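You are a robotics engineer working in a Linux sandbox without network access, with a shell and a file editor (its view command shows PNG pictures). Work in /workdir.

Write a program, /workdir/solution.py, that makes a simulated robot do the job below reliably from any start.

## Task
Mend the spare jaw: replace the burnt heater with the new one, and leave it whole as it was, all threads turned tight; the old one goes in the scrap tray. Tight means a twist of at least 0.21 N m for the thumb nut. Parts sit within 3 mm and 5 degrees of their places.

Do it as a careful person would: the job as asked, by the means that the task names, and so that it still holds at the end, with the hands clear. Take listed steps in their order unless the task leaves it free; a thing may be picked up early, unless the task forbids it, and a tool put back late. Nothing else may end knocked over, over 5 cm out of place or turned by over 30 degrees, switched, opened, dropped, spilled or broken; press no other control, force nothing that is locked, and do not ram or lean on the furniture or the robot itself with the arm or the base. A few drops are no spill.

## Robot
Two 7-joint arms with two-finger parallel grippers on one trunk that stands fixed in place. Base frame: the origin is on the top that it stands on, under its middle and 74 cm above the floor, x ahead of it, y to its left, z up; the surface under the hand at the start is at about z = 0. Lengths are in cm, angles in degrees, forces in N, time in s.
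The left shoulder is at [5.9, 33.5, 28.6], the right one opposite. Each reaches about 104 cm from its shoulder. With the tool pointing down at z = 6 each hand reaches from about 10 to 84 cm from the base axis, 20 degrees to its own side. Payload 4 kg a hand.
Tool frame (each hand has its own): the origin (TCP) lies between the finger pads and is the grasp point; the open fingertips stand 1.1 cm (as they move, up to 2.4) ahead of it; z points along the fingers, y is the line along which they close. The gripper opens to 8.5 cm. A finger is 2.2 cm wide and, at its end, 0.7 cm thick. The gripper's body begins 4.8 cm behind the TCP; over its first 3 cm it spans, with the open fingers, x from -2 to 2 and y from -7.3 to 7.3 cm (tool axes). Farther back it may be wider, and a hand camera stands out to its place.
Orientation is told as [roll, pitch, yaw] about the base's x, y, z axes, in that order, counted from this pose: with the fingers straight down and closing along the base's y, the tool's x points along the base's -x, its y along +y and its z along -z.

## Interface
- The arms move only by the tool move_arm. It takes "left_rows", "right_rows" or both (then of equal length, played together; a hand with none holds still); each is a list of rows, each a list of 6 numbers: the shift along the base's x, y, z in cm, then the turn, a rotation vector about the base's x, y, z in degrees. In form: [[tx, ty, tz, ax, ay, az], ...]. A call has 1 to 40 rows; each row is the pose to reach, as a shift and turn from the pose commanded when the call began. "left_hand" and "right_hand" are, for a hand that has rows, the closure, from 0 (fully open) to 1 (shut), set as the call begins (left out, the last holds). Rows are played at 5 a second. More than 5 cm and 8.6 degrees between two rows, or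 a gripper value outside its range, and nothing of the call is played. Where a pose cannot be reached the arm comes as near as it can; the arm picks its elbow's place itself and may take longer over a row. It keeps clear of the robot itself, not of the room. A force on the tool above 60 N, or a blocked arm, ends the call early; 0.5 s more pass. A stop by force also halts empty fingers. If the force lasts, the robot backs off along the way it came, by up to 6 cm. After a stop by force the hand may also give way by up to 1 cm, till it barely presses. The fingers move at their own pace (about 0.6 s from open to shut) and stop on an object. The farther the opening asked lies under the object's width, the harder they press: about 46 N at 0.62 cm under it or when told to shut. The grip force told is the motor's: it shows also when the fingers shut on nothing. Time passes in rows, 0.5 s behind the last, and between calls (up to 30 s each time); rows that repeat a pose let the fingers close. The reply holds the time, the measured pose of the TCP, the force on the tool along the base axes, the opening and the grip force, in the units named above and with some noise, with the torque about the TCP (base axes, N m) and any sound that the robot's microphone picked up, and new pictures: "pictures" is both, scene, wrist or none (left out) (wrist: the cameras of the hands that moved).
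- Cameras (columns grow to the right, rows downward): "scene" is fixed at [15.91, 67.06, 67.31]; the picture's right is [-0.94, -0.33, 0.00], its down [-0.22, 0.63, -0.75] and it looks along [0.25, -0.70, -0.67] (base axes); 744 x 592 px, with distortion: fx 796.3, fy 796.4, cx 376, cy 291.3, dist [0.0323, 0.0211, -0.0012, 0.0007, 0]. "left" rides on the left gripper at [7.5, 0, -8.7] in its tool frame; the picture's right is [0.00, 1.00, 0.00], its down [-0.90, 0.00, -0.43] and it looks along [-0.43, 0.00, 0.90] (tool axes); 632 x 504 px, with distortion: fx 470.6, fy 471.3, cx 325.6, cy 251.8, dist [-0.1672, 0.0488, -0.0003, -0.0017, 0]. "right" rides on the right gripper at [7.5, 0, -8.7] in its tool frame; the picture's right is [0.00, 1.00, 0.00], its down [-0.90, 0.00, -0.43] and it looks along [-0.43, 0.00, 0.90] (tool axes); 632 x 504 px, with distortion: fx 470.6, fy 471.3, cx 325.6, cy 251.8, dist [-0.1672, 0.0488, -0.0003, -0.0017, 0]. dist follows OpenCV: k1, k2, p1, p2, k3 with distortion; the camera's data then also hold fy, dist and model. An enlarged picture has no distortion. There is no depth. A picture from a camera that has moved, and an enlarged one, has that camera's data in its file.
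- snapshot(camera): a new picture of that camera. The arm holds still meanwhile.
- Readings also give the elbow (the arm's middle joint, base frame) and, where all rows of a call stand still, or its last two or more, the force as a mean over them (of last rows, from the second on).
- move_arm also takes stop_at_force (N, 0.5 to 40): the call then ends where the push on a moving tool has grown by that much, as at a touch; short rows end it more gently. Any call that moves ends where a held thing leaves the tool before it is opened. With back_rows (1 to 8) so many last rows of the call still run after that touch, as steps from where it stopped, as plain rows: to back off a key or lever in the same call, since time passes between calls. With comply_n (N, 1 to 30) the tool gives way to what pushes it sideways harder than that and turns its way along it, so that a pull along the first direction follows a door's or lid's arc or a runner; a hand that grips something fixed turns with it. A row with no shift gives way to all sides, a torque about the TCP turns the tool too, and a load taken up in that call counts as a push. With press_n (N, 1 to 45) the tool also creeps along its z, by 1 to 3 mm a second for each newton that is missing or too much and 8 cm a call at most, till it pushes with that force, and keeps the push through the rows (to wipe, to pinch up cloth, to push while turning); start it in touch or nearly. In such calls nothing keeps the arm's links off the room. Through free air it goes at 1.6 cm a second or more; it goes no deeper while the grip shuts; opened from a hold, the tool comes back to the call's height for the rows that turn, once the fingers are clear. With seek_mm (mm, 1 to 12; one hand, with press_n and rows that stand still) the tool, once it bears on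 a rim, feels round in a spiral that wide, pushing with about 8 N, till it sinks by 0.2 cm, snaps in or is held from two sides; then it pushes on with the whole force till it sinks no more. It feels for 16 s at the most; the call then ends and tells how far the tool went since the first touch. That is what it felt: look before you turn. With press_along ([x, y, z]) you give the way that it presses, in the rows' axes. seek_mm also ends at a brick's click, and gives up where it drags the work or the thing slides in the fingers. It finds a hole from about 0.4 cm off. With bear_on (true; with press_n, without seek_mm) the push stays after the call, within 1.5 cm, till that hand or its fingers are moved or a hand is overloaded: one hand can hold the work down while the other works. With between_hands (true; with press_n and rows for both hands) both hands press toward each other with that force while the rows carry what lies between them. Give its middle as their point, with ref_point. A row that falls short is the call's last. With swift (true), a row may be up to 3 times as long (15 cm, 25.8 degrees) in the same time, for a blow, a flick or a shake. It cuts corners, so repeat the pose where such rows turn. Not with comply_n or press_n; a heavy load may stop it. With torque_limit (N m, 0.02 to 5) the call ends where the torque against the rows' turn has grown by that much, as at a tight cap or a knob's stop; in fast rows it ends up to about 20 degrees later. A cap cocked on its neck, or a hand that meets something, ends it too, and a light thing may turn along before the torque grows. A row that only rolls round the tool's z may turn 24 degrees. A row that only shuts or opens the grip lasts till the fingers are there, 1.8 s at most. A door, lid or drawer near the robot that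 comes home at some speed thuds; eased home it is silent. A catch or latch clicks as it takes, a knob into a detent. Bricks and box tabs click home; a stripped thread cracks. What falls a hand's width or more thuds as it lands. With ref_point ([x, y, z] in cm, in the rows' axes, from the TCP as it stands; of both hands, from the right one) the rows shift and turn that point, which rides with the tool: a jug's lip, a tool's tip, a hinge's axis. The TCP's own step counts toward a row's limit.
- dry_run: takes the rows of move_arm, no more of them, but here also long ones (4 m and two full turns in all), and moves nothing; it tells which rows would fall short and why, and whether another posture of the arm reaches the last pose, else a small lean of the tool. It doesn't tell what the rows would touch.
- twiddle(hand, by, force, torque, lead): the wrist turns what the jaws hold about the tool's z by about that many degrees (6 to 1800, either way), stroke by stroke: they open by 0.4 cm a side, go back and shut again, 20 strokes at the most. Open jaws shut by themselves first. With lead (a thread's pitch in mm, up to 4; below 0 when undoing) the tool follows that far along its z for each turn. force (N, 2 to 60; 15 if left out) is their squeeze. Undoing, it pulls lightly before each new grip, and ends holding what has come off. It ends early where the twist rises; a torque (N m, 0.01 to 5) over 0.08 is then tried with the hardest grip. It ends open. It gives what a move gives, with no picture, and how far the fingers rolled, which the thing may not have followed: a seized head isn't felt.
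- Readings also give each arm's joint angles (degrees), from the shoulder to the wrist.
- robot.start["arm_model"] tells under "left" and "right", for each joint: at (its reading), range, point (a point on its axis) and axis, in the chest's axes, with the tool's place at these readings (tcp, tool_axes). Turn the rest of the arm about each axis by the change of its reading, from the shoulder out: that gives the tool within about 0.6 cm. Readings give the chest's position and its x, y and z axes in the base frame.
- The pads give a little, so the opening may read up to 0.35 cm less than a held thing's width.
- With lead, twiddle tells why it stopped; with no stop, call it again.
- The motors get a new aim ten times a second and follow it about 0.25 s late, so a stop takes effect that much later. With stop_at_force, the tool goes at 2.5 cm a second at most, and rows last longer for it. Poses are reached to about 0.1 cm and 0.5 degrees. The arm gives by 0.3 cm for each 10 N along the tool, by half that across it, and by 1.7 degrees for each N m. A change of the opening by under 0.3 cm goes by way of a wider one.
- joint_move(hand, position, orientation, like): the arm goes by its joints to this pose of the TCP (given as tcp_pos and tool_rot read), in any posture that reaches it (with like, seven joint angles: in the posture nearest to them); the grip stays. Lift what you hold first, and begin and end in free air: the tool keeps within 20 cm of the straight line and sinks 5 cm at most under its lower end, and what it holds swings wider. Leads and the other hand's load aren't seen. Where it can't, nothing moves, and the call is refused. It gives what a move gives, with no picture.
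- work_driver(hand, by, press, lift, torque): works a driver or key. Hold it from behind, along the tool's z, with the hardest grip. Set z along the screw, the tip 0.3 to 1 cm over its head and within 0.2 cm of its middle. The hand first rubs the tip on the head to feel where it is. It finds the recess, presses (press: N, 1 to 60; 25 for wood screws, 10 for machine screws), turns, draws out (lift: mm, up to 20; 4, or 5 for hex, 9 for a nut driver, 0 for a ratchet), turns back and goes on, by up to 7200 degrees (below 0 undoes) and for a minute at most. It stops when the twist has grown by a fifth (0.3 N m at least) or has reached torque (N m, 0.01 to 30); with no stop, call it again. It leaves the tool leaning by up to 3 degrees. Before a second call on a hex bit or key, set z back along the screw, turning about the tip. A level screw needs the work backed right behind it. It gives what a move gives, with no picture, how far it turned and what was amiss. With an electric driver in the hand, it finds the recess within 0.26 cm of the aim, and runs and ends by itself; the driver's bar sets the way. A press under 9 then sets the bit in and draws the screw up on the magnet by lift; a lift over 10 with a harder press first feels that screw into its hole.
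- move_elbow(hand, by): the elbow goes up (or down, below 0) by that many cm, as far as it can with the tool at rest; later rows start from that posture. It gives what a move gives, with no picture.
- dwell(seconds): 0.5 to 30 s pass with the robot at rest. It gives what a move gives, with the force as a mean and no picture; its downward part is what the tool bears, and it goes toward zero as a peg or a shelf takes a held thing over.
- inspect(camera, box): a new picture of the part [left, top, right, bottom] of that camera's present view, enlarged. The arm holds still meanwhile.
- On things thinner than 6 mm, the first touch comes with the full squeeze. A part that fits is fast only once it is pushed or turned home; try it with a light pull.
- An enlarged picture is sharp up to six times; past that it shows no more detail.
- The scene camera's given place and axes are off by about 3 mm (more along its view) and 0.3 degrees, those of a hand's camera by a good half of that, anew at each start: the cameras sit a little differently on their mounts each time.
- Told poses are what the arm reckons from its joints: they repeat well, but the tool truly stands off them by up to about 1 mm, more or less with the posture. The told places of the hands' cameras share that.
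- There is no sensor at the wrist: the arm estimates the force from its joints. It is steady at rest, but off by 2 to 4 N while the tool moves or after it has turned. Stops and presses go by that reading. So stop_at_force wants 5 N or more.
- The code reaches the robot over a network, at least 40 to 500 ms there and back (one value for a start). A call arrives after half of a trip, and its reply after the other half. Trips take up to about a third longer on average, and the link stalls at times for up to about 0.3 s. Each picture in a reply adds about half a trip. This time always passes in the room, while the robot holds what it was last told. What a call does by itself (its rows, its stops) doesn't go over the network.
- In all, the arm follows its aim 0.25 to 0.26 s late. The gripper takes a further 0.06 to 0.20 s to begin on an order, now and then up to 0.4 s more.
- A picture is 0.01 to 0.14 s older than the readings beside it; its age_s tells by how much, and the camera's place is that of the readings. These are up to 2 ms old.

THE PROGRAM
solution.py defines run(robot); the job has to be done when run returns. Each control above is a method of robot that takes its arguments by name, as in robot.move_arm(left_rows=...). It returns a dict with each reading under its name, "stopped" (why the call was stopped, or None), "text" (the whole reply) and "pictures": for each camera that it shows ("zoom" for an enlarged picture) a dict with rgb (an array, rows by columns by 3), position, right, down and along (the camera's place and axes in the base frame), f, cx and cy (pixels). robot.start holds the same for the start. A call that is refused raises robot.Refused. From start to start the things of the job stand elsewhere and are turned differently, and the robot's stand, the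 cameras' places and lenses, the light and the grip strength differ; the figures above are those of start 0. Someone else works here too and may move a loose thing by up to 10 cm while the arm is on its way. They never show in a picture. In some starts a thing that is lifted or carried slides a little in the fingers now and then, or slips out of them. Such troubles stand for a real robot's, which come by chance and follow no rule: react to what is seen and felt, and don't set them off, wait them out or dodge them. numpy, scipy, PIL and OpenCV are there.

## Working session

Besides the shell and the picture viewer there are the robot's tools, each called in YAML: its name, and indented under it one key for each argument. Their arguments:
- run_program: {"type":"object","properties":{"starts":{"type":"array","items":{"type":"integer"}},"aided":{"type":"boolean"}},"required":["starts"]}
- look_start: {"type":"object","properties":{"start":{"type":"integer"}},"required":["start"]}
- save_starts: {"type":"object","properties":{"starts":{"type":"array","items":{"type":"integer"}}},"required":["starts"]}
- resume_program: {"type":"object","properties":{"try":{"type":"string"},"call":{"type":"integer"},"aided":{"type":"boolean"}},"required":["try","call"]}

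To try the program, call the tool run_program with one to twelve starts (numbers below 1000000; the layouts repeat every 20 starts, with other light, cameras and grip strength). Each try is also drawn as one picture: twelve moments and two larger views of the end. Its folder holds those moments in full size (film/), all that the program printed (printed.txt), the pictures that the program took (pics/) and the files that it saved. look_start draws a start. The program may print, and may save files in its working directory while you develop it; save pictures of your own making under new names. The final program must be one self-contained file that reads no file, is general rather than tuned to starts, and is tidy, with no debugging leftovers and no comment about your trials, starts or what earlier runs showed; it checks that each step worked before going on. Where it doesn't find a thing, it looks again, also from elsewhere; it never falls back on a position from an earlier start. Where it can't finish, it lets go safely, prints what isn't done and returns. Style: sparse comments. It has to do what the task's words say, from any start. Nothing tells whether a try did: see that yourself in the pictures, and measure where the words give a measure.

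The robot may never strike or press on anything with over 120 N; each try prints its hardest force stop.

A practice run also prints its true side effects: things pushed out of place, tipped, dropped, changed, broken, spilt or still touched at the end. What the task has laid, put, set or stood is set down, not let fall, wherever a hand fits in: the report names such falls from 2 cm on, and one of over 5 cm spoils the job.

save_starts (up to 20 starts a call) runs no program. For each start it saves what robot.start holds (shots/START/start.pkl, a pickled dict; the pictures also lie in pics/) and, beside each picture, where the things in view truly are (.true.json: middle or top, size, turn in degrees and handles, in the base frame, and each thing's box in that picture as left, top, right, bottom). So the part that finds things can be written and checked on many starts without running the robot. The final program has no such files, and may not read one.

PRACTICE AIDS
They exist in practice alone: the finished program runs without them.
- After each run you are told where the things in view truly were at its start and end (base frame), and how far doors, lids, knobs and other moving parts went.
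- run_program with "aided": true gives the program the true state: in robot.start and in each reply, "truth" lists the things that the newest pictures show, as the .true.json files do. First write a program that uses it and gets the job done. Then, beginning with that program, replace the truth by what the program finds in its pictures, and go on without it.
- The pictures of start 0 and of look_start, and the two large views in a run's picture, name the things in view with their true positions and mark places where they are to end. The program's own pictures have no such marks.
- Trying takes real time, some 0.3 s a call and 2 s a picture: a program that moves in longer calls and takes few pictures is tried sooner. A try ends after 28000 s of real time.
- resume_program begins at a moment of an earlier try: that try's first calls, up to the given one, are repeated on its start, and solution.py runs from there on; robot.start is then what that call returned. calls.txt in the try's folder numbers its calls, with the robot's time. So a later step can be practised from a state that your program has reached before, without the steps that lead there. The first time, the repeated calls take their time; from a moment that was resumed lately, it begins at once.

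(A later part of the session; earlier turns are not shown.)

run_program:
  starts: [100,102,108,116,119,120,122,128]
  aided: true

```text
start 100: the program ran to its end; ended at 83 s after 73 calls; force stops 0; side effects: none; picture: runs/009_start100/film.png
truly, at the start (base frame, cm): new heater middle [27.7, 23.2, 0.8], turned 152.0 degrees; crimp bar middle [31.5, -5.0, 5.0], turned -90.0 degrees; spacer sleeve middle [31.5, 1.2, 6.6], turned -90.0 degrees; spacer sleeve middle [31.5, -11.2, 6.6], turned -90.0 degrees; thumb nut middle [31.5, 1.2, 8.2], turned -90.0 degrees; thumb nut middle [31.5, -11.2, 8.2], turned -90.0 degrees; scrap top [31.5, -30.0, 0.5], turned -90.0 degrees; leaflet middle [60.8, -8.4, 13.3], turned -101.0 degrees; scrap tray middle [31.5, -30.0, 1.5], turned -90.0 degrees
truly, at the end (base frame, cm): new heater middle [27.7, 23.2, 0.8], turned 152.0 degrees; crimp bar middle [31.5, -5.0, 5.0], turned -90.0 degrees; spacer sleeve middle [31.5, 1.2, 6.6], turned -90.0 degrees; spacer sleeve middle [31.5, -11.2, 6.6], turned -90.0 degrees; thumb nut middle [31.5, 1.2, 8.2], turned -111.0 degrees; thumb nut middle [31.5, -11.2, 8.2], turned -90.0 degrees; scrap top [31.5, -30.0, 0.5], turned -90.0 degrees; leaflet middle [60.8, -8.4, 13.3], turned -101.0 degrees; scrap tray middle [31.5, -30.0, 1.5], turned -90.0 degrees

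start 102: the program ran to its end; ended at 113 s after 73 calls; force stops 0; side effects: none; picture: runs/009_start102/film.png
truly, at the start (base frame, cm): new heater middle [32.3, 16.9, 0.8], turned -34.0 degrees; crimp bar middle [31.5, 0.0, 5.0], turned -90.0 degrees; spacer sleeve middle [31.5, 6.2, 6.6], turned -90.0 degrees; spacer sleeve middle [31.5, -6.2, 6.6], turned -90.0 degrees; thumb nut middle [31.5, 6.2, 8.2], turned -90.0 degrees; thumb nut middle [31.5, -6.2, 8.2], turned -90.0 degrees; scrap top [31.5, -25.0, 0.5], turned -90.0 degrees; leaflet middle [58.2, -12.6, 13.3], turned -89.0 degrees; scrap tray middle [31.5, -25.0, 1.5], turned -90.0 degrees
truly, at the end (base frame, cm): new heater middle [32.3, 16.9, 0.8], turned -34.0 degrees; crimp bar middle [31.5, 0.0, 5.0], turned -90.0 degrees; spacer sleeve middle [31.5, 6.2, 6.6], turned -90.0 degrees; spacer sleeve middle [31.5, -6.2, 6.6], turned -90.0 degrees; thumb nut middle [31.5, 6.2, 8.2], turned -111.0 degrees; thumb nut middle [31.5, -6.2, 8.2], turned -90.0 degrees; scrap top [31.5, -25.0, 0.5], turned -90.0 degrees; leaflet middle [58.2, -12.6, 13.3], turned -89.0 degrees; scrap tray middle [31.5, -25.0, 1.5], turned -90.0 degrees

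start 108: the program ran to its end; ended at 102 s after 73 calls; force stops 0; side effects: none; picture: runs/009_start108/film.png
truly, at the start (base frame, cm): new heater middle [26.9, 21.6, 0.8], turned -87.0 degrees; crimp bar middle [31.5, 0.0, 5.0], turned -90.0 degrees; spacer sleeve middle [31.5, 6.2, 6.6], turned -90.0 degrees; spacer sleeve middle [31.5, -6.2, 6.6], turned -90.0 degrees; thumb nut middle [31.5, 6.2, 8.2], turned -90.0 degrees; thumb nut middle [31.5, -6.2, 8.2], turned -90.0 degrees; scrap top [31.5, -25.0, 0.5], turned -90.0 degrees; leaflet middle [61.2, 8.2, 13.3], turned -103.0 degrees; scrap tray middle [31.5, -25.0, 1.5], turned -90.0 degrees
truly, at the end (base frame, cm): new heater middle [26.9, 21.6, 0.8], turned -87.0 degrees; crimp bar middle [31.5, 0.0, 5.0], turned -90.0 degrees; spacer sleeve middle [31.5, 6.2, 6.6], turned -90.0 degrees; spacer sleeve middle [31.5, -6.2, 6.6], turned -90.0 degrees; thumb nut middle [31.5, 6.2, 8.2], turned -112.0 degrees; thumb nut middle [31.5, -6.2, 8.2], turned -90.0 degrees; scrap top [31.5, -25.0, 0.5], turned -90.0 degrees; leaflet middle [61.2, 8.2, 13.3], turned -103.0 degrees; scrap tray middle [31.5, -25.0, 1.5], turned -90.0 degrees

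start 116: the program ran to its end; ended at 78 s after 73 calls; force stops 0; side effects: none; picture: runs/009_start116/film.png
truly, at the start (base frame, cm): new heater middle [22.4, 23.5, 0.8], turned 107.0 degrees; crimp bar middle [31.5, 0.0, 5.0], turned -90.0 degrees; spacer sleeve middle [31.5, 6.2, 6.6], turned -90.0 degrees; spacer sleeve middle [31.5, -6.2, 6.6], turned -90.0 degrees; thumb nut middle [31.5, 6.2, 8.2], turned -90.0 degrees; thumb nut middle [31.5, -6.2, 8.2], turned -90.0 degrees; scrap top [31.5, -25.0, 0.5], turned -90.0 degrees; leaflet middle [57.1, -7.8, 13.3], turned -89.0 degrees; scrap tray middle [31.5, -25.0, 1.5], turned -90.0 degrees
truly, at the end (base frame, cm): new heater middle [22.4, 23.5, 0.8], turned 107.0 degrees; crimp bar middle [31.5, 0.0, 5.0], turned -90.0 degrees; spacer sleeve middle [31.5, 6.2, 6.6], turned -90.0 degrees; spacer sleeve middle [31.5, -6.2, 6.6], turned -90.0 degrees; thumb nut middle [31.5, 6.2, 8.2], turned -111.0 degrees; thumb nut middle [31.5, -6.2, 8.2], turned -90.0 degrees; scrap top [31.5, -25.0, 0.5], turned -90.0 degrees; leaflet middle [57.1, -7.8, 13.3], turned -89.0 degrees; scrap tray middle [31.5, -25.0, 1.5], turned -90.0 degrees

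start 119: the program ran to its end; ended at 99 s after 73 calls; force stops 0; side effects: none; picture: runs/009_start119/film.png
truly, at the start (base frame, cm): new heater middle [22.6, 22.8, 0.8], turned -3.0 degrees; crimp bar middle [31.5, 0.0, 5.0], turned -90.0 degrees; spacer sleeve middle [31.5, 6.2, 6.6], turned -90.0 degrees; spacer sleeve middle [31.5, -6.2, 6.6], turned -90.0 degrees; thumb nut middle [31.5, 6.2, 8.2], turned -90.0 degrees; thumb nut middle [31.5, -6.2, 8.2], turned -90.0 degrees; scrap top [31.5, -25.0, 0.5], turned -90.0 degrees; leaflet middle [57.0, -1.3, 13.3], turned -90.0 degrees; scrap tray middle [31.5, -25.0, 1.5], turned -90.0 degrees
truly, at the end (base frame, cm): new heater middle [22.6, 22.8, 0.8], turned -3.0 degrees; crimp bar middle [31.5, 0.0, 5.0], turned -90.0 degrees; spacer sleeve middle [31.5, 6.2, 6.6], turned -90.0 degrees; spacer sleeve middle [31.5, -6.2, 6.6], turned -90.0 degrees; thumb nut middle [31.5, 6.2, 8.2], turned -111.0 degrees; thumb nut middle [31.5, -6.2, 8.2], turned -90.0 degrees; scrap top [31.5, -25.0, 0.5], turned -90.0 degrees; leaflet middle [57.0, -1.3, 13.3], turned -90.0 degrees; scrap tray middle [31.5, -25.0, 1.5], turned -90.0 degrees

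start 120: the program ran to its end; ended at 85 s after 73 calls; force stops 0; side effects: none; picture: runs/009_start120/film.png
truly, at the start (base frame, cm): new heater middle [27.7, 23.2, 0.8], turned 152.0 degrees; crimp bar middle [31.5, -5.0, 5.0], turned -90.0 degrees; spacer sleeve middle [31.5, 1.2, 6.6], turned -90.0 degrees; spacer sleeve middle [31.5, -11.2, 6.6], turned -90.0 degrees; thumb nut middle [31.5, 1.2, 8.2], turned -90.0 degrees; thumb nut middle [31.5, -11.2, 8.2], turned -90.0 degrees; scrap tray middle [31.5, -30.0, 1.5], turned -90.0 degrees; leaflet middle [60.8, -8.4, 13.3], turned -101.0 degrees
truly, at the end (base frame, cm): new heater middle [27.7, 23.2, 0.8], turned 152.0 degrees; crimp bar middle [31.5, -5.0, 5.0], turned -90.0 degrees; spacer sleeve middle [31.5, 1.2, 6.6], turned -90.0 degrees; spacer sleeve middle [31.5, -11.2, 6.6], turned -90.0 degrees; thumb nut middle [31.5, 1.2, 8.2], turned -111.0 degrees; thumb nut middle [31.5, -11.2, 8.2], turned -90.0 degrees; scrap top [31.5, -30.0, 0.5], turned -90.0 degrees; leaflet middle [60.8, -8.4, 13.3], turned -101.0 degrees; scrap tray middle [31.5, -30.0, 1.5], turned -90.0 degrees

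start 122: the program ran to its end; ended at 73 s after 73 calls; force stops 0; side effects: none; picture: runs/009_start122/film.png
truly, at the start (base frame, cm): new heater middle [32.3, 16.9, 0.8], turned -34.0 degrees; crimp bar middle [31.5, 0.0, 5.0], turned -90.0 degrees; spacer sleeve middle [31.5, 6.2, 6.6], turned -90.0 degrees; spacer sleeve middle [31.5, -6.2, 6.6], turned -90.0 degrees; thumb nut middle [31.5, 6.2, 8.2], turned -90.0 degrees; thumb nut middle [31.5, -6.2, 8.2], turned -90.0 degrees; scrap top [31.5, -25.0, 0.5], turned -90.0 degrees; leaflet middle [58.2, -12.6, 13.3], turned -89.0 degrees; scrap tray middle [31.5, -25.0, 1.5], turned -90.0 degrees
truly, at the end (base frame, cm): new heater middle [32.3, 16.9, 0.8], turned -34.0 degrees; crimp bar middle [31.5, 0.0, 5.0], turned -90.0 degrees; spacer sleeve middle [31.5, 6.2, 6.6], turned -90.0 degrees; spacer sleeve middle [31.5, -6.2, 6.6], turned -90.0 degrees; thumb nut middle [31.5, 6.2, 8.2], turned -111.0 degrees; thumb nut middle [31.5, -6.2, 8.2], turned -90.0 degrees; scrap top [31.5, -25.0, 0.5], turned -90.0 degrees; leaflet middle [58.2, -12.6, 13.3], turned -89.0 degrees; scrap tray middle [31.5, -25.0, 1.5], turned -90.0 degrees

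start 128: the program ran to its end; ended at 79 s after 73 calls; force stops 0; side effects: none; picture: runs/009_start128/film.png
truly, at the start (base frame, cm): new heater middle [26.9, 21.6, 0.8], turned -87.0 degrees; crimp bar middle [31.5, 0.0, 5.0], turned -90.0 degrees; spacer sleeve middle [31.5, 6.2, 6.6], turned -90.0 degrees; spacer sleeve middle [31.5, -6.2, 6.6], turned -90.0 degrees; thumb nut middle [31.5, 6.2, 8.2], turned -90.0 degrees; thumb nut middle [31.5, -6.2, 8.2], turned -90.0 degrees; scrap top [31.5, -25.0, 0.5], turned -90.0 degrees; leaflet middle [61.2, 8.2, 13.3], turned -103.0 degrees; scrap tray middle [31.5, -25.0, 1.5], turned -90.0 degrees
truly, at the end (base frame, cm): new heater middle [26.9, 21.6, 0.8], turned -87.0 degrees; crimp bar middle [31.5, 0.0, 5.0], turned -90.0 degrees; spacer sleeve middle [31.5, 6.2, 6.6], turned -90.0 degrees; spacer sleeve middle [31.5, -6.2, 6.6], turned -90.0 degrees; thumb nut middle [31.5, 6.2, 8.2], turned -111.0 degrees; thumb nut middle [31.5, -6.2, 8.2], turned -90.0 degrees; scrap top [31.5, -25.0, 0.5], turned -90.0 degrees; leaflet middle [61.2, 8.2, 13.3], turned -103.0 degrees; scrap tray middle [31.5, -25.0, 1.5], turned -90.0 degrees
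```

```bash
cd /workdir; python3 - <<'EOF'
import json,glob,numpy as np
A=[];W=[]
for f in sorted(glob.glob('runs/009_*/d.json')):
    D=json.load(open(f)); o=np.array(D['open']); s=np.array(D['shut'])
    A.append(s[:,1]-o[:,1]); W.append(s[:,2]-s[0,2])
    print(f[5:18],D['grip'],[D[k] for k in ('y1','y2','y3','y4')],'open sd',o[8:,1].std().round(2))
print(np.c_[s[:,0]-90,np.mean(A,0),np.std(A,0),np.mean(W,0)].round(2).tolist())
EOF
grep -h '|' runs/009_*/log.txt | cut -c1-120 | sort | uniq -c
```

```text
009_start100/ 41.5 [-110.0, -110.0, -111.0, -111.0] open sd 0.1
009_start102/ 39.9 [-110.0, -110.0, -110.0, -111.0] open sd 0.07
009_start108/ 43.3 [-110.0, -111.0, -111.0, -112.0] open sd 0.05
009_start116/ 39.9 [-109.0, -110.0, -110.0, -111.0] open sd 0.06
009_start119/ 37.0 [-109.0, -110.0, -110.0, -111.0] open sd 0.09
009_start120/ 38.1 [-109.0, -110.0, -110.0, -111.0] open sd 0.05
009_start122/ 39.9 [-109.0, -110.0, -111.0, -111.0] open sd 0.03
009_start128/ 41.7 [-109.0, -110.0, -111.0, -111.0] open sd 0.1
[[2.7, -0.08, 0.07, 0.0], [5.7, -0.07, 0.11, 0.0], [8.8, -0.02, 0.08, 0.0], [12.1, -0.02, 0.1, 0.0], [14.8, -0.02, 0.14, 0.0], [17.7, 0.03, 0.08, 0.0], [20.8, -0.01, 0.11, 0.0], [24.0, 0.09, 0.09, 0.0], [21.2, 0.08, 0.1, 0.0], [18.1, 0.1, 0.12, 0.0], [15.0, 0.07, 0.13, 0.0], [12.2, 0.07, 0.1, 0.0], [9.2, 0.06, 0.08, 0.0], [6.3, 0.11, 0.1, 0.0], [3.4, 0.11, 0.09, 0.0], [0.6, 0.13, 0.08, 0.0], [-2.7, 0.16, 0.09, 0.0], [-5.6, 0.21, 0.1, 0.0], [-8.5, 0.36, 0.1, 0.0], [-11.3, 0.38, 0.09, 0.0], [-14.3, 0.41, 0.09, 0.0], [-17.2, 0.44, 0.1, 0.01], [-20.1, 0.46, 0.15, 0.04], [-23.1, 0.5, 0.1, 0.04], [-26.4, 0.43, 0.06, 0.08], [-29.1, 0.42, 0.11, 0.08], [-32.2, 0.39, 0.09, 0.08], [-35.6, 0.33, 0.13, 0.08]]
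      8      | fingers rolled: 90.0
      8      | strokes: 2
```

```bash
cd /workdir; ls; echo; cat dev/base.py
```

```text
dev
pics
runs
shots
solution.py
start0

import numpy as np, cv2
from scipy.spatial.transform import Rotation as Rot
DOWN = np.diag([-1.0, 1.0, -1.0])
def rz(a): return Rot.from_euler('z', a, degrees=True).as_matrix()
def pose(yaw=0, pitch=0): return rz(yaw) @ Rot.from_euler('y', pitch, degrees=True).as_matrix() @ DOWN
def clos(w): return float(np.clip(1 - w / 8.6, 0, 1))
class Arm:
    def __init__(s, robot, side, st):
        s.r, s.side, s.st = robot, side, st
        s.sync()
    def sync(s): s.cp, s.cR = s.p, s.R
    def g(s, k): return s.st['last'][s.side + '_' + k]
    @property
    def p(s): return np.array(s.g('tcp_pos'), float)
    @property
    def R(s): return Rot.from_euler('xyz', s.g('tool_rot'), degrees=True).as_matrix() @ DOWN
    def rows(s, p, R=None, step=4.0, turn=8.0):
        d = np.asarray(p, float) - s.cp
        v = np.zeros(3) if R is None else Rot.from_matrix(R @ s.cR.T).as_rotvec(degrees=True)
        n = min(40, int(max(1, np.ceil(np.linalg.norm(d) / step), np.ceil(np.linalg.norm(v) / turn))))
        return [[float(x) for x in np.r_[d, v] * (i + 1) / n] for i in range(n)]
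    def play(s, rows, hand=None, tag='', **kw):
        kw[s.side + '_rows'] = rows
        if hand is not None: kw[s.side + '_hand'] = hand
        r = s.r.move_arm(**kw); s.st['last'] = r
        d, v = np.array(rows[-1][:3]), np.array(rows[-1][3:])
        if r['stopped'] or 'press_n' in kw:
            if np.linalg.norm(v) > 1: s.sync()
            elif np.linalg.norm(d) > 0:
                u = d / np.linalg.norm(d); s.cp = s.cp + u * ((s.p - s.cp) @ u)
            else: s.cp = s.p
        else:
            s.cp = s.cp + d; s.cR = Rot.from_rotvec(v, degrees=True).as_matrix() @ s.cR
        s.log(r, tag)
        return r
    def log(s, r, tag=''):
        print('t=%.1f' % r['time'], tag, s.side[0], s.g('tcp_pos'), s.g('tool_rot'), 'e', (s.p - s.cp).round(2), 'F', s.g('wrist_force'), 'M', s.g('moment'), 'w', s.g('grip_width'), s.g('gripper_force'), 'j', [round(x) for x in s.g('joint angles')])
        known = ('time:', 'left_', 'right_', 'chest ', 'left joints allow', 'right joints allow')
        for l in r['text'].split('\n'):
            if not l.startswith(known): print('     |', l[:400])
    def go(s, p, R=None, hand=None, step=4.0, **kw):
        return s.play(s.rows(p, R, step), hand, **kw)
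    def by(s, d, **kw): return s.go(s.cp + d, **kw)
    def spin(s, yaw, dz=0, rate=23.5, **kw):
        n = int(np.ceil(abs(yaw) / rate))
        return s.play([[0, 0, dz * (i + 1) / n, 0, 0, yaw * (i + 1) / n] for i in range(n)], **kw)
    def grip(s, hand, n=1, **kw):
        return s.play([[0.0] * 6] * n, hand, **kw)
    def call(s, name, **kw):
        r = getattr(s.r, name)(**kw); s.st['last'] = r
        if name != 'dwell': s.sync()
        s.log(r, name); return r
def arms(robot):
    st = {'last': robot.start}
    return Arm(robot, 'left', st), Arm(robot, 'right', st)
def tr(robot, *names):
    T = robot.snapshot(camera='scene')['truth']
    for t in T:
        if any(n in t['name'] for n in names): print('     T', t['name'], t.get('centre'), t.get('yaw'), t.get('tilt'))
    return T
```

```bash
cd /workdir; cat dev/e6.py; ls runs; ls runs/008_start40 runs/008_start40/pics | head -120; cat shots/0/pics/000_scene.true.json
```

```text
def put(A, p, **kw):
    A.go(np.array(p) + [0, 0, 0.6])
    A.go(np.array(p) + [0, 0, -0.2], step=0.15, stop_at_force=6, tag='put', **kw)
def stroke(A, yaw, dz, extra, hand, **kw):
    n = int(np.ceil(abs(yaw) / 23.5))
    return A.play([[0.0] * 6] * 3 + [[0, 0, dz * (i + 1) / n + extra * min(1, (i + 1) / 3), 0, 0, yaw * (i + 1) / n] for i in range(n)], hand, **kw)
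Y0 = 10
def unscrew(A, xy):
    A.go([*xy, 13], pose(Y0), hand=clos(4.2), pictures='wrist')
    A.go([*xy, 9.8])
    for i in range(18):
        stroke(A, 180, 0.0625, 0.4, 1.0, tag='undo')
        if A.cp[2] - A.p[2] < 0.25:
            A.by([0, 0, 0.4], step=0.2, tag='pull')
            if A.cp[2] - A.p[2] < 0.2: return
            A.by([0, 0, -0.4])
        stroke(A, -180, 0, -0.4, clos(3.8))
    raise SystemExit
def where(robot, name, near):
    T = [t for t in robot.snapshot(camera='left')['truth'] if name in t['name'] and 'centre' in t]
    t = min(T, key=lambda t: np.hypot(*(np.array(t['centre'][:2]) - near[:2])))
    print('     T', t['name'], t['centre'], t['yaw'], t['tilt'])
    return t
def pick(robot, A, name, p, yaw, w):
    p = np.array(p, float)
    A.go([p[0], p[1], 14], pose(yaw), hand=clos(w))
    for i in range(3):
        A.go([p[0], p[1], 7.5], pose(yaw))
        t = where(robot, name, p)
        if np.hypot(*(np.array(t['centre'][:2]) - p[:2])) < 0.25: break
        print('MOVED', name); p[:2] = t['centre'][:2]
        if 'bar' in name or 'heater' in name: yaw = (t['yaw'] - 10) % 180 + 10
        A.go([A.cp[0], A.cp[1], 14]); A.go([p[0], p[1], 14], pose(yaw))
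    A.go(p, step=1.5); A.grip(1.0, tag='grip')
    A.go([p[0], p[1], 13], pictures='wrist')
def insert(robot, A, name, xy, z0, z1, offs):
    A.go([*xy, 13], pose(90), pictures='wrist')
    for o in offs:
        A.go([xy[0] + o[0], xy[1] + o[1], z0])
        if o is offs[0]: where(robot, name, np.array(xy))
        A.go([xy[0] + o[0], xy[1] + o[1], z1 - 0.25], step=0.12, stop_at_force=8, tag='INS %s %s want %.2f' % (name, o, z1))
        if A.p[2] < z1 + 0.2: break
        A.go([xy[0] + o[0], xy[1] + o[1], z0])
    where(robot, name, np.array(xy))
def run(robot):
    import sys; sys.stdout = open("log.txt", "w", buffering=1)
    L, R = arms(robot)
    T = robot.start['truth']
    C = np.array([t for t in T if 'bar' in t['name']][0]['centre'][:2])
    H = [t for t in T if 'heater' in t['name']][0]
    k = int(robot.start['pictures']['left']['f'] * 10) % 2
    offs = [(o * k, o * (1 - k)) for o in (0.25, 0.18, 0.12, 0.07, 0)]
    R.go([35, -48, 48], pose(-20))
    L.go([30, 15, 36], pose(0))
    S = [C + (0, 6.2), C + (0, -6.2)]
    P = [C + (-11.5, 1), C + (-11.5, -5), C + (-11.5, -11), C + (-11.5, -17)]
    for y in (10, 100, 190):
        L.go([*C, 20], pose(y), pictures='wrist')
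    L.spin(-100)
    for k in range(2):
        L.go([*S[k], 16], pose(90))
        unscrew(L, S[k])
        dz = L.cp[2] - 0.8 - 0.75 - 7.4
        L.go([*S[k], 13], pictures='wrist', tag='nut up')
        L.go([*P[k], 13], pose(90))
        put(L, [*P[k], 2.4])
        L.grip(clos(4.2))
        L.go([*P[k], 14])
    for k in range(2):
        L.go([*S[k], 13], hand=clos(3.5), pictures='wrist')
        L.go([*S[k], 8.6])
        L.grip(1.0)
        L.go([*S[k], 12], step=0.5, pictures='wrist', tag='sleeve up')
        L.go([*P[k + 2], 12])
        put(L, [*P[k + 2], 2.8])
        L.grip(clos(3.5))
        L.go([*P[k + 2], 14])
    B = C + (10, 0)
    L.go([*C, 16], hand=clos(4.4), pictures='wrist')
    L.go([*C, 6.8])
    L.grip(1.0, pictures='wrist')
    L.go([*C, 12], step=0.4, pictures='wrist', tag='bar up')
    L.go([*B, 12], pictures='wrist')
    put(L, [*B, 2.8])
    L.grip(clos(4.4))
    L.go([*B, 16])
    L.go([*C, 16], hand=clos(3.0), pictures='both')
    L.go([*C, 11])
    h = where(robot, 'burnt', C)
    zt = h['foot_top_z'][1] - 0.75 + 2.37
    L.go([*C, zt], step=1); L.grip(1.0, pictures='wrist', tag='burnt')
    L.go([*C, 12.5], step=0.6, pictures='wrist')
    Y = C + (0, -23)
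    L.go([*Y, 12.5], pictures='wrist')
    put(L, [*Y, 0.4 + 0.85 + 2.37])
    L.grip(clos(3.0)); L.go([*Y, 14], pictures='wrist')
    L.go([*C, 14], pictures='wrist')
    L.go([*C, 14], pose(10), pictures='wrist')
    pick(robot, L, 'new', [*H['centre'][:2], 0.85 + 2.37], (H['yaw'] - 10) % 180 + 10, 3.0)
    insert(robot, L, 'new', C, zt + 1.0, zt, offs)
    L.grip(clos(3.0)); L.go([*C, 14], pictures='wrist')
    pick(robot, L, 'bar', [*B, 2.8], 90, 4.4)
    insert(robot, L, 'bar', C, 11.5, 6.8, offs)
    L.grip(clos(4.4)); L.go([*C, 14], pictures='wrist')
    for k in range(2):
        pick(robot, L, 'sleeve', [*P[k + 2], 2.8], 90, 3.5)
        insert(robot, L, 'sleeve', S[k], 11.5, 8.6, offs)
        L.grip(clos(3.5)); L.go([*S[k], 14], pictures='wrist')
    for k in range(2):
        pick(robot, L, 'nut', [*P[k], 2.4], 90, 4.2)
        xy = S[k] + (offs[2] if k == 0 else offs[4])
        L.go([*xy, 13], pose(190), pictures='wrist')
        L.go([*xy, 11.2])
        L.go([*xy, 10.0], step=0.1, stop_at_force=6, tag='NUT on')
        where(robot, 'nut', xy)
        for i in range(3):
            stroke(L, -180, -0.0625, -0.2, 1.0, tag='NUT start')
            L.by([0, 0, 0.6], step=0.2, tag='NUT pull')
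            held = L.cp[2] - L.p[2] > 0.25
            where(robot, 'nut', xy)
            if held: L.by([0, 0, -0.4]); break
            xy = S[k]
            L.go([*xy, L.cp[2]]); L.spin(180); L.by([0, 0, -0.4])
        for i in range(16):
            stroke(L, 180, 0, 0, clos(3.8))
            L.go([*S[k], L.cp[2]], hand=1.0)
            r = L.spin(-180, -0.0625, torque_limit=0.25, tag='NUT in')
            if r['stopped']:
                t = where(robot, 'nut', xy)
                if t['centre'][2] < 8.25: break
                L.grip(clos(3.8)); L.go(L.cp, pose(10))
        if k == 0:
            L.call('twiddle', hand='left', by=90, force=30, lead=1.25, torque=0.3)
        else:
            L.spin(15); L.spin(-40, rate=2, torque_limit=0.3, tag='NUT tight')
        where(robot, 'nut', xy)
        L.grip(clos(4.2)); L.go([*S[k], 14], pictures='wrist'); L.go([*S[k], 14], pose(90))
    L.go([*C, 22], pictures='both')
002_start0
003_start0
004_start0
005_start0
005_start19
005_start2
005_start8
006_start0
007_start0
007_start2
007_start22
007_start23
007_start3
007_start8
008_start0
008_start20
008_start40
008_start42
008_start43
008_start48
008_start60
008_start62
008_start63
008_start68
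009_start100
009_start102
009_start108
009_start116
009_start119
009_start120
009_start122
009_start128
runs/008_start40:
calls.txt
film
film.png
log.txt
pics
printed.txt
solution.py

runs/008_start40/pics:
000_left.json
000_left.png
000_right.json
000_right.png
000_scene.json
000_scene.png
003_left.json
003_left.png
005_left.json
005_left.png
006_left.json
006_left.png
010_left.json
010_left.png
048_left.json
048_left.png
057_left.json
057_left.png
093_left.json
093_left.png
099_left.json
099_left.png
103_left.json
103_left.png
109_left.json
109_left.png
113_left.json
113_left.png
119_left.json
119_left.png
122_left.json
122_left.png
123_left.json
123_left.png
124_left.json
124_left.png
130_left.json
130_left.png
130_scene.json
130_scene.png
132_left.json
132_left.png
134_left.json
134_left.png
135_left.json
135_left.png
136_left.json
136_left.png
140_left.json
140_left.png
142_left.json
142_left.png
143_left.json
143_left.png
146_left.json
146_left.png
149_left.json
149_left.png
150_left.json
150_left.png
153_left.json
153_left.png
165_left.json
165_left.png
167_left.json
167_left.png
170_left.json
170_left.png
173_left.json
173_left.png
174_left.json
174_left.png
176_left.json
176_left.png
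179_left.json
179_left.png
181_left.json
181_left.png
184_left.json
184_left.png
187_left.json
187_left.png
188_left.json
188_left.png
190_left.json
190_left.png
196_left.json
196_left.png
198_left.json
198_left.png
201_left.json
201_left.png
204_left.json
204_left.png
205_left.json
205_left.png
207_left.json
207_left.png
210_left.json
210_left.png
212_left.json
212_left.png
215_left.json
215_left.png
218_left.json
218_left.png
219_left.json
219_left.png
222_left.json
222_left.png
{"time_s": 0.0, "things": [{"name": "new heater", "centre": [27.7, 23.2, 0.8], "size": [9.0, 1.6, 1.6], "yaw": 152.0, "tilt": 0, "foot_top_z": [0.0, 1.6], "box": [367, 453, 443, 528]}, {"name": "crimp bar", "centre": [31.5, -5.0, 5.0], "size": [15.0, 3.0, 2.0], "yaw": -90.0, "tilt": 0, "foot_top_z": [4.0, 6.0], "box": [415, 228, 473, 322]}, {"name": "spacer sleeve", "centre": [31.5, 1.2, 6.6], "size": [2.1, 2.1, 1.6], "yaw": -90.0, "tilt": 0, "foot_top_z": [5.8, 7.4], "box": [422, 291, 442, 306]}, {"name": "spacer sleeve", "centre": [31.5, -11.2, 6.6], "size": [2.1, 2.1, 1.6], "yaw": -90.0, "tilt": 0, "foot_top_z": [5.8, 7.4], "box": [450, 227, 469, 242]}, {"name": "thumb nut", "centre": [31.5, 1.2, 8.2], "size": [2.8, 2.8, 1.6], "yaw": -90.0, "tilt": 0, "foot_top_z": [7.4, 9.0], "box": [419, 270, 446, 295]}, {"name": "thumb nut", "centre": [31.5, -11.2, 8.2], "size": [2.8, 2.8, 1.6], "yaw": -90.0, "tilt": 0, "foot_top_z": [7.4, 9.0], "box": [448, 209, 473, 231]}, {"name": "scrap", "top": [31.5, -30.0, 0.5], "size": [15.2, 10.2], "yaw": -90.0}, {"name": "leaflet", "centre": [60.8, -8.4, 13.3], "size": [42.0, 19.3, 26.5], "yaw": -101.0, "tilt": 0, "foot_top_z": [0.0, 26.5], "box": [37, 17, 381, 362]}, {"name": "scrap tray", "centre": [31.5, -30.0, 1.5], "size": [16.0, 11.0, 3.0], "yaw": -90.0, "tilt":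 0, "foot_top_z": [0.0, 3.0], "box": [439, 143, 538, 231]}]}
```

View /workdir/start0/pics/000_scene.png

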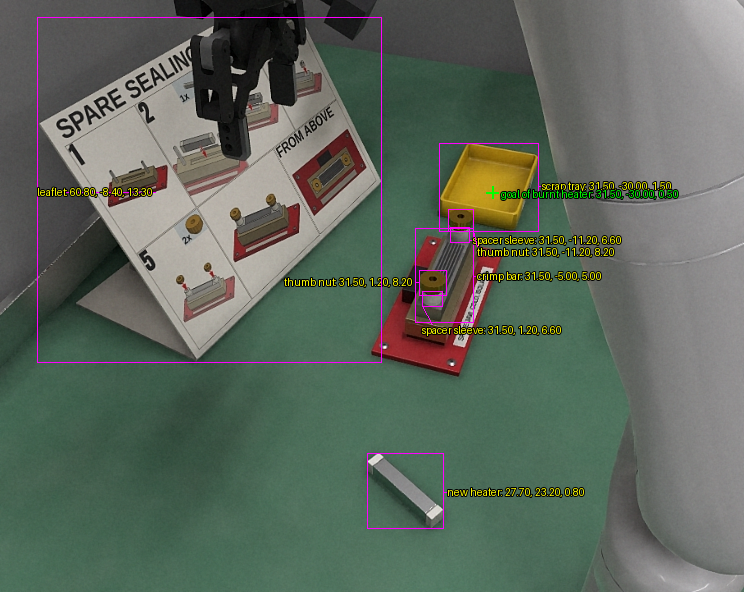

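```bash
cd /workdir; cat dev/mont.py; cd runs/008_start40/pics; python3 ../../../dev/mont.py /workdir/pics/m1.png 3 1.0 003_left.png 005_left.png 006_left.png 010_left.png 048_left.png 057_left.png; python3 ../../../dev/mont.py /workdir/pics/m2.png 3 1.0 099_left.png 103_left.png 119_left.png 122_left.png 123_left.png 130_left.png; cat 003_left.json
```

```text
import sys
from PIL import Image
out, cols, scale = sys.argv[1], int(sys.argv[2]), float(sys.argv[3])
ims = [Image.open(f).convert('RGB') for f in sys.argv[4:]]
w = int(max(i.width for i in ims)*scale); h = int(max(i.height for i in ims)*scale)
m = Image.new('RGB', (w*cols, h*((len(ims)+cols-1)//cols)))
for k, i in enumerate(ims): m.paste(i.resize((int(i.width*scale), int(i.height*scale)), Image.LANCZOS), ((k%cols)*w, (k//cols)*h))
m.save(out)
{"position": [24.04, -6.44, 28.76], "right": [-0.1727, 0.985, 0.0082], "down": [0.8889, 0.1523, 0.432], "along": [0.4242, 0.082, -0.9019], "f": 470.6, "cx": 325.6, "cy": 251.8, "fy": 471.3, "dist": [-0.1672, 0.0488, -0.0003, -0.0017, 0], "model": "radial", "age_s": 0.115}
```

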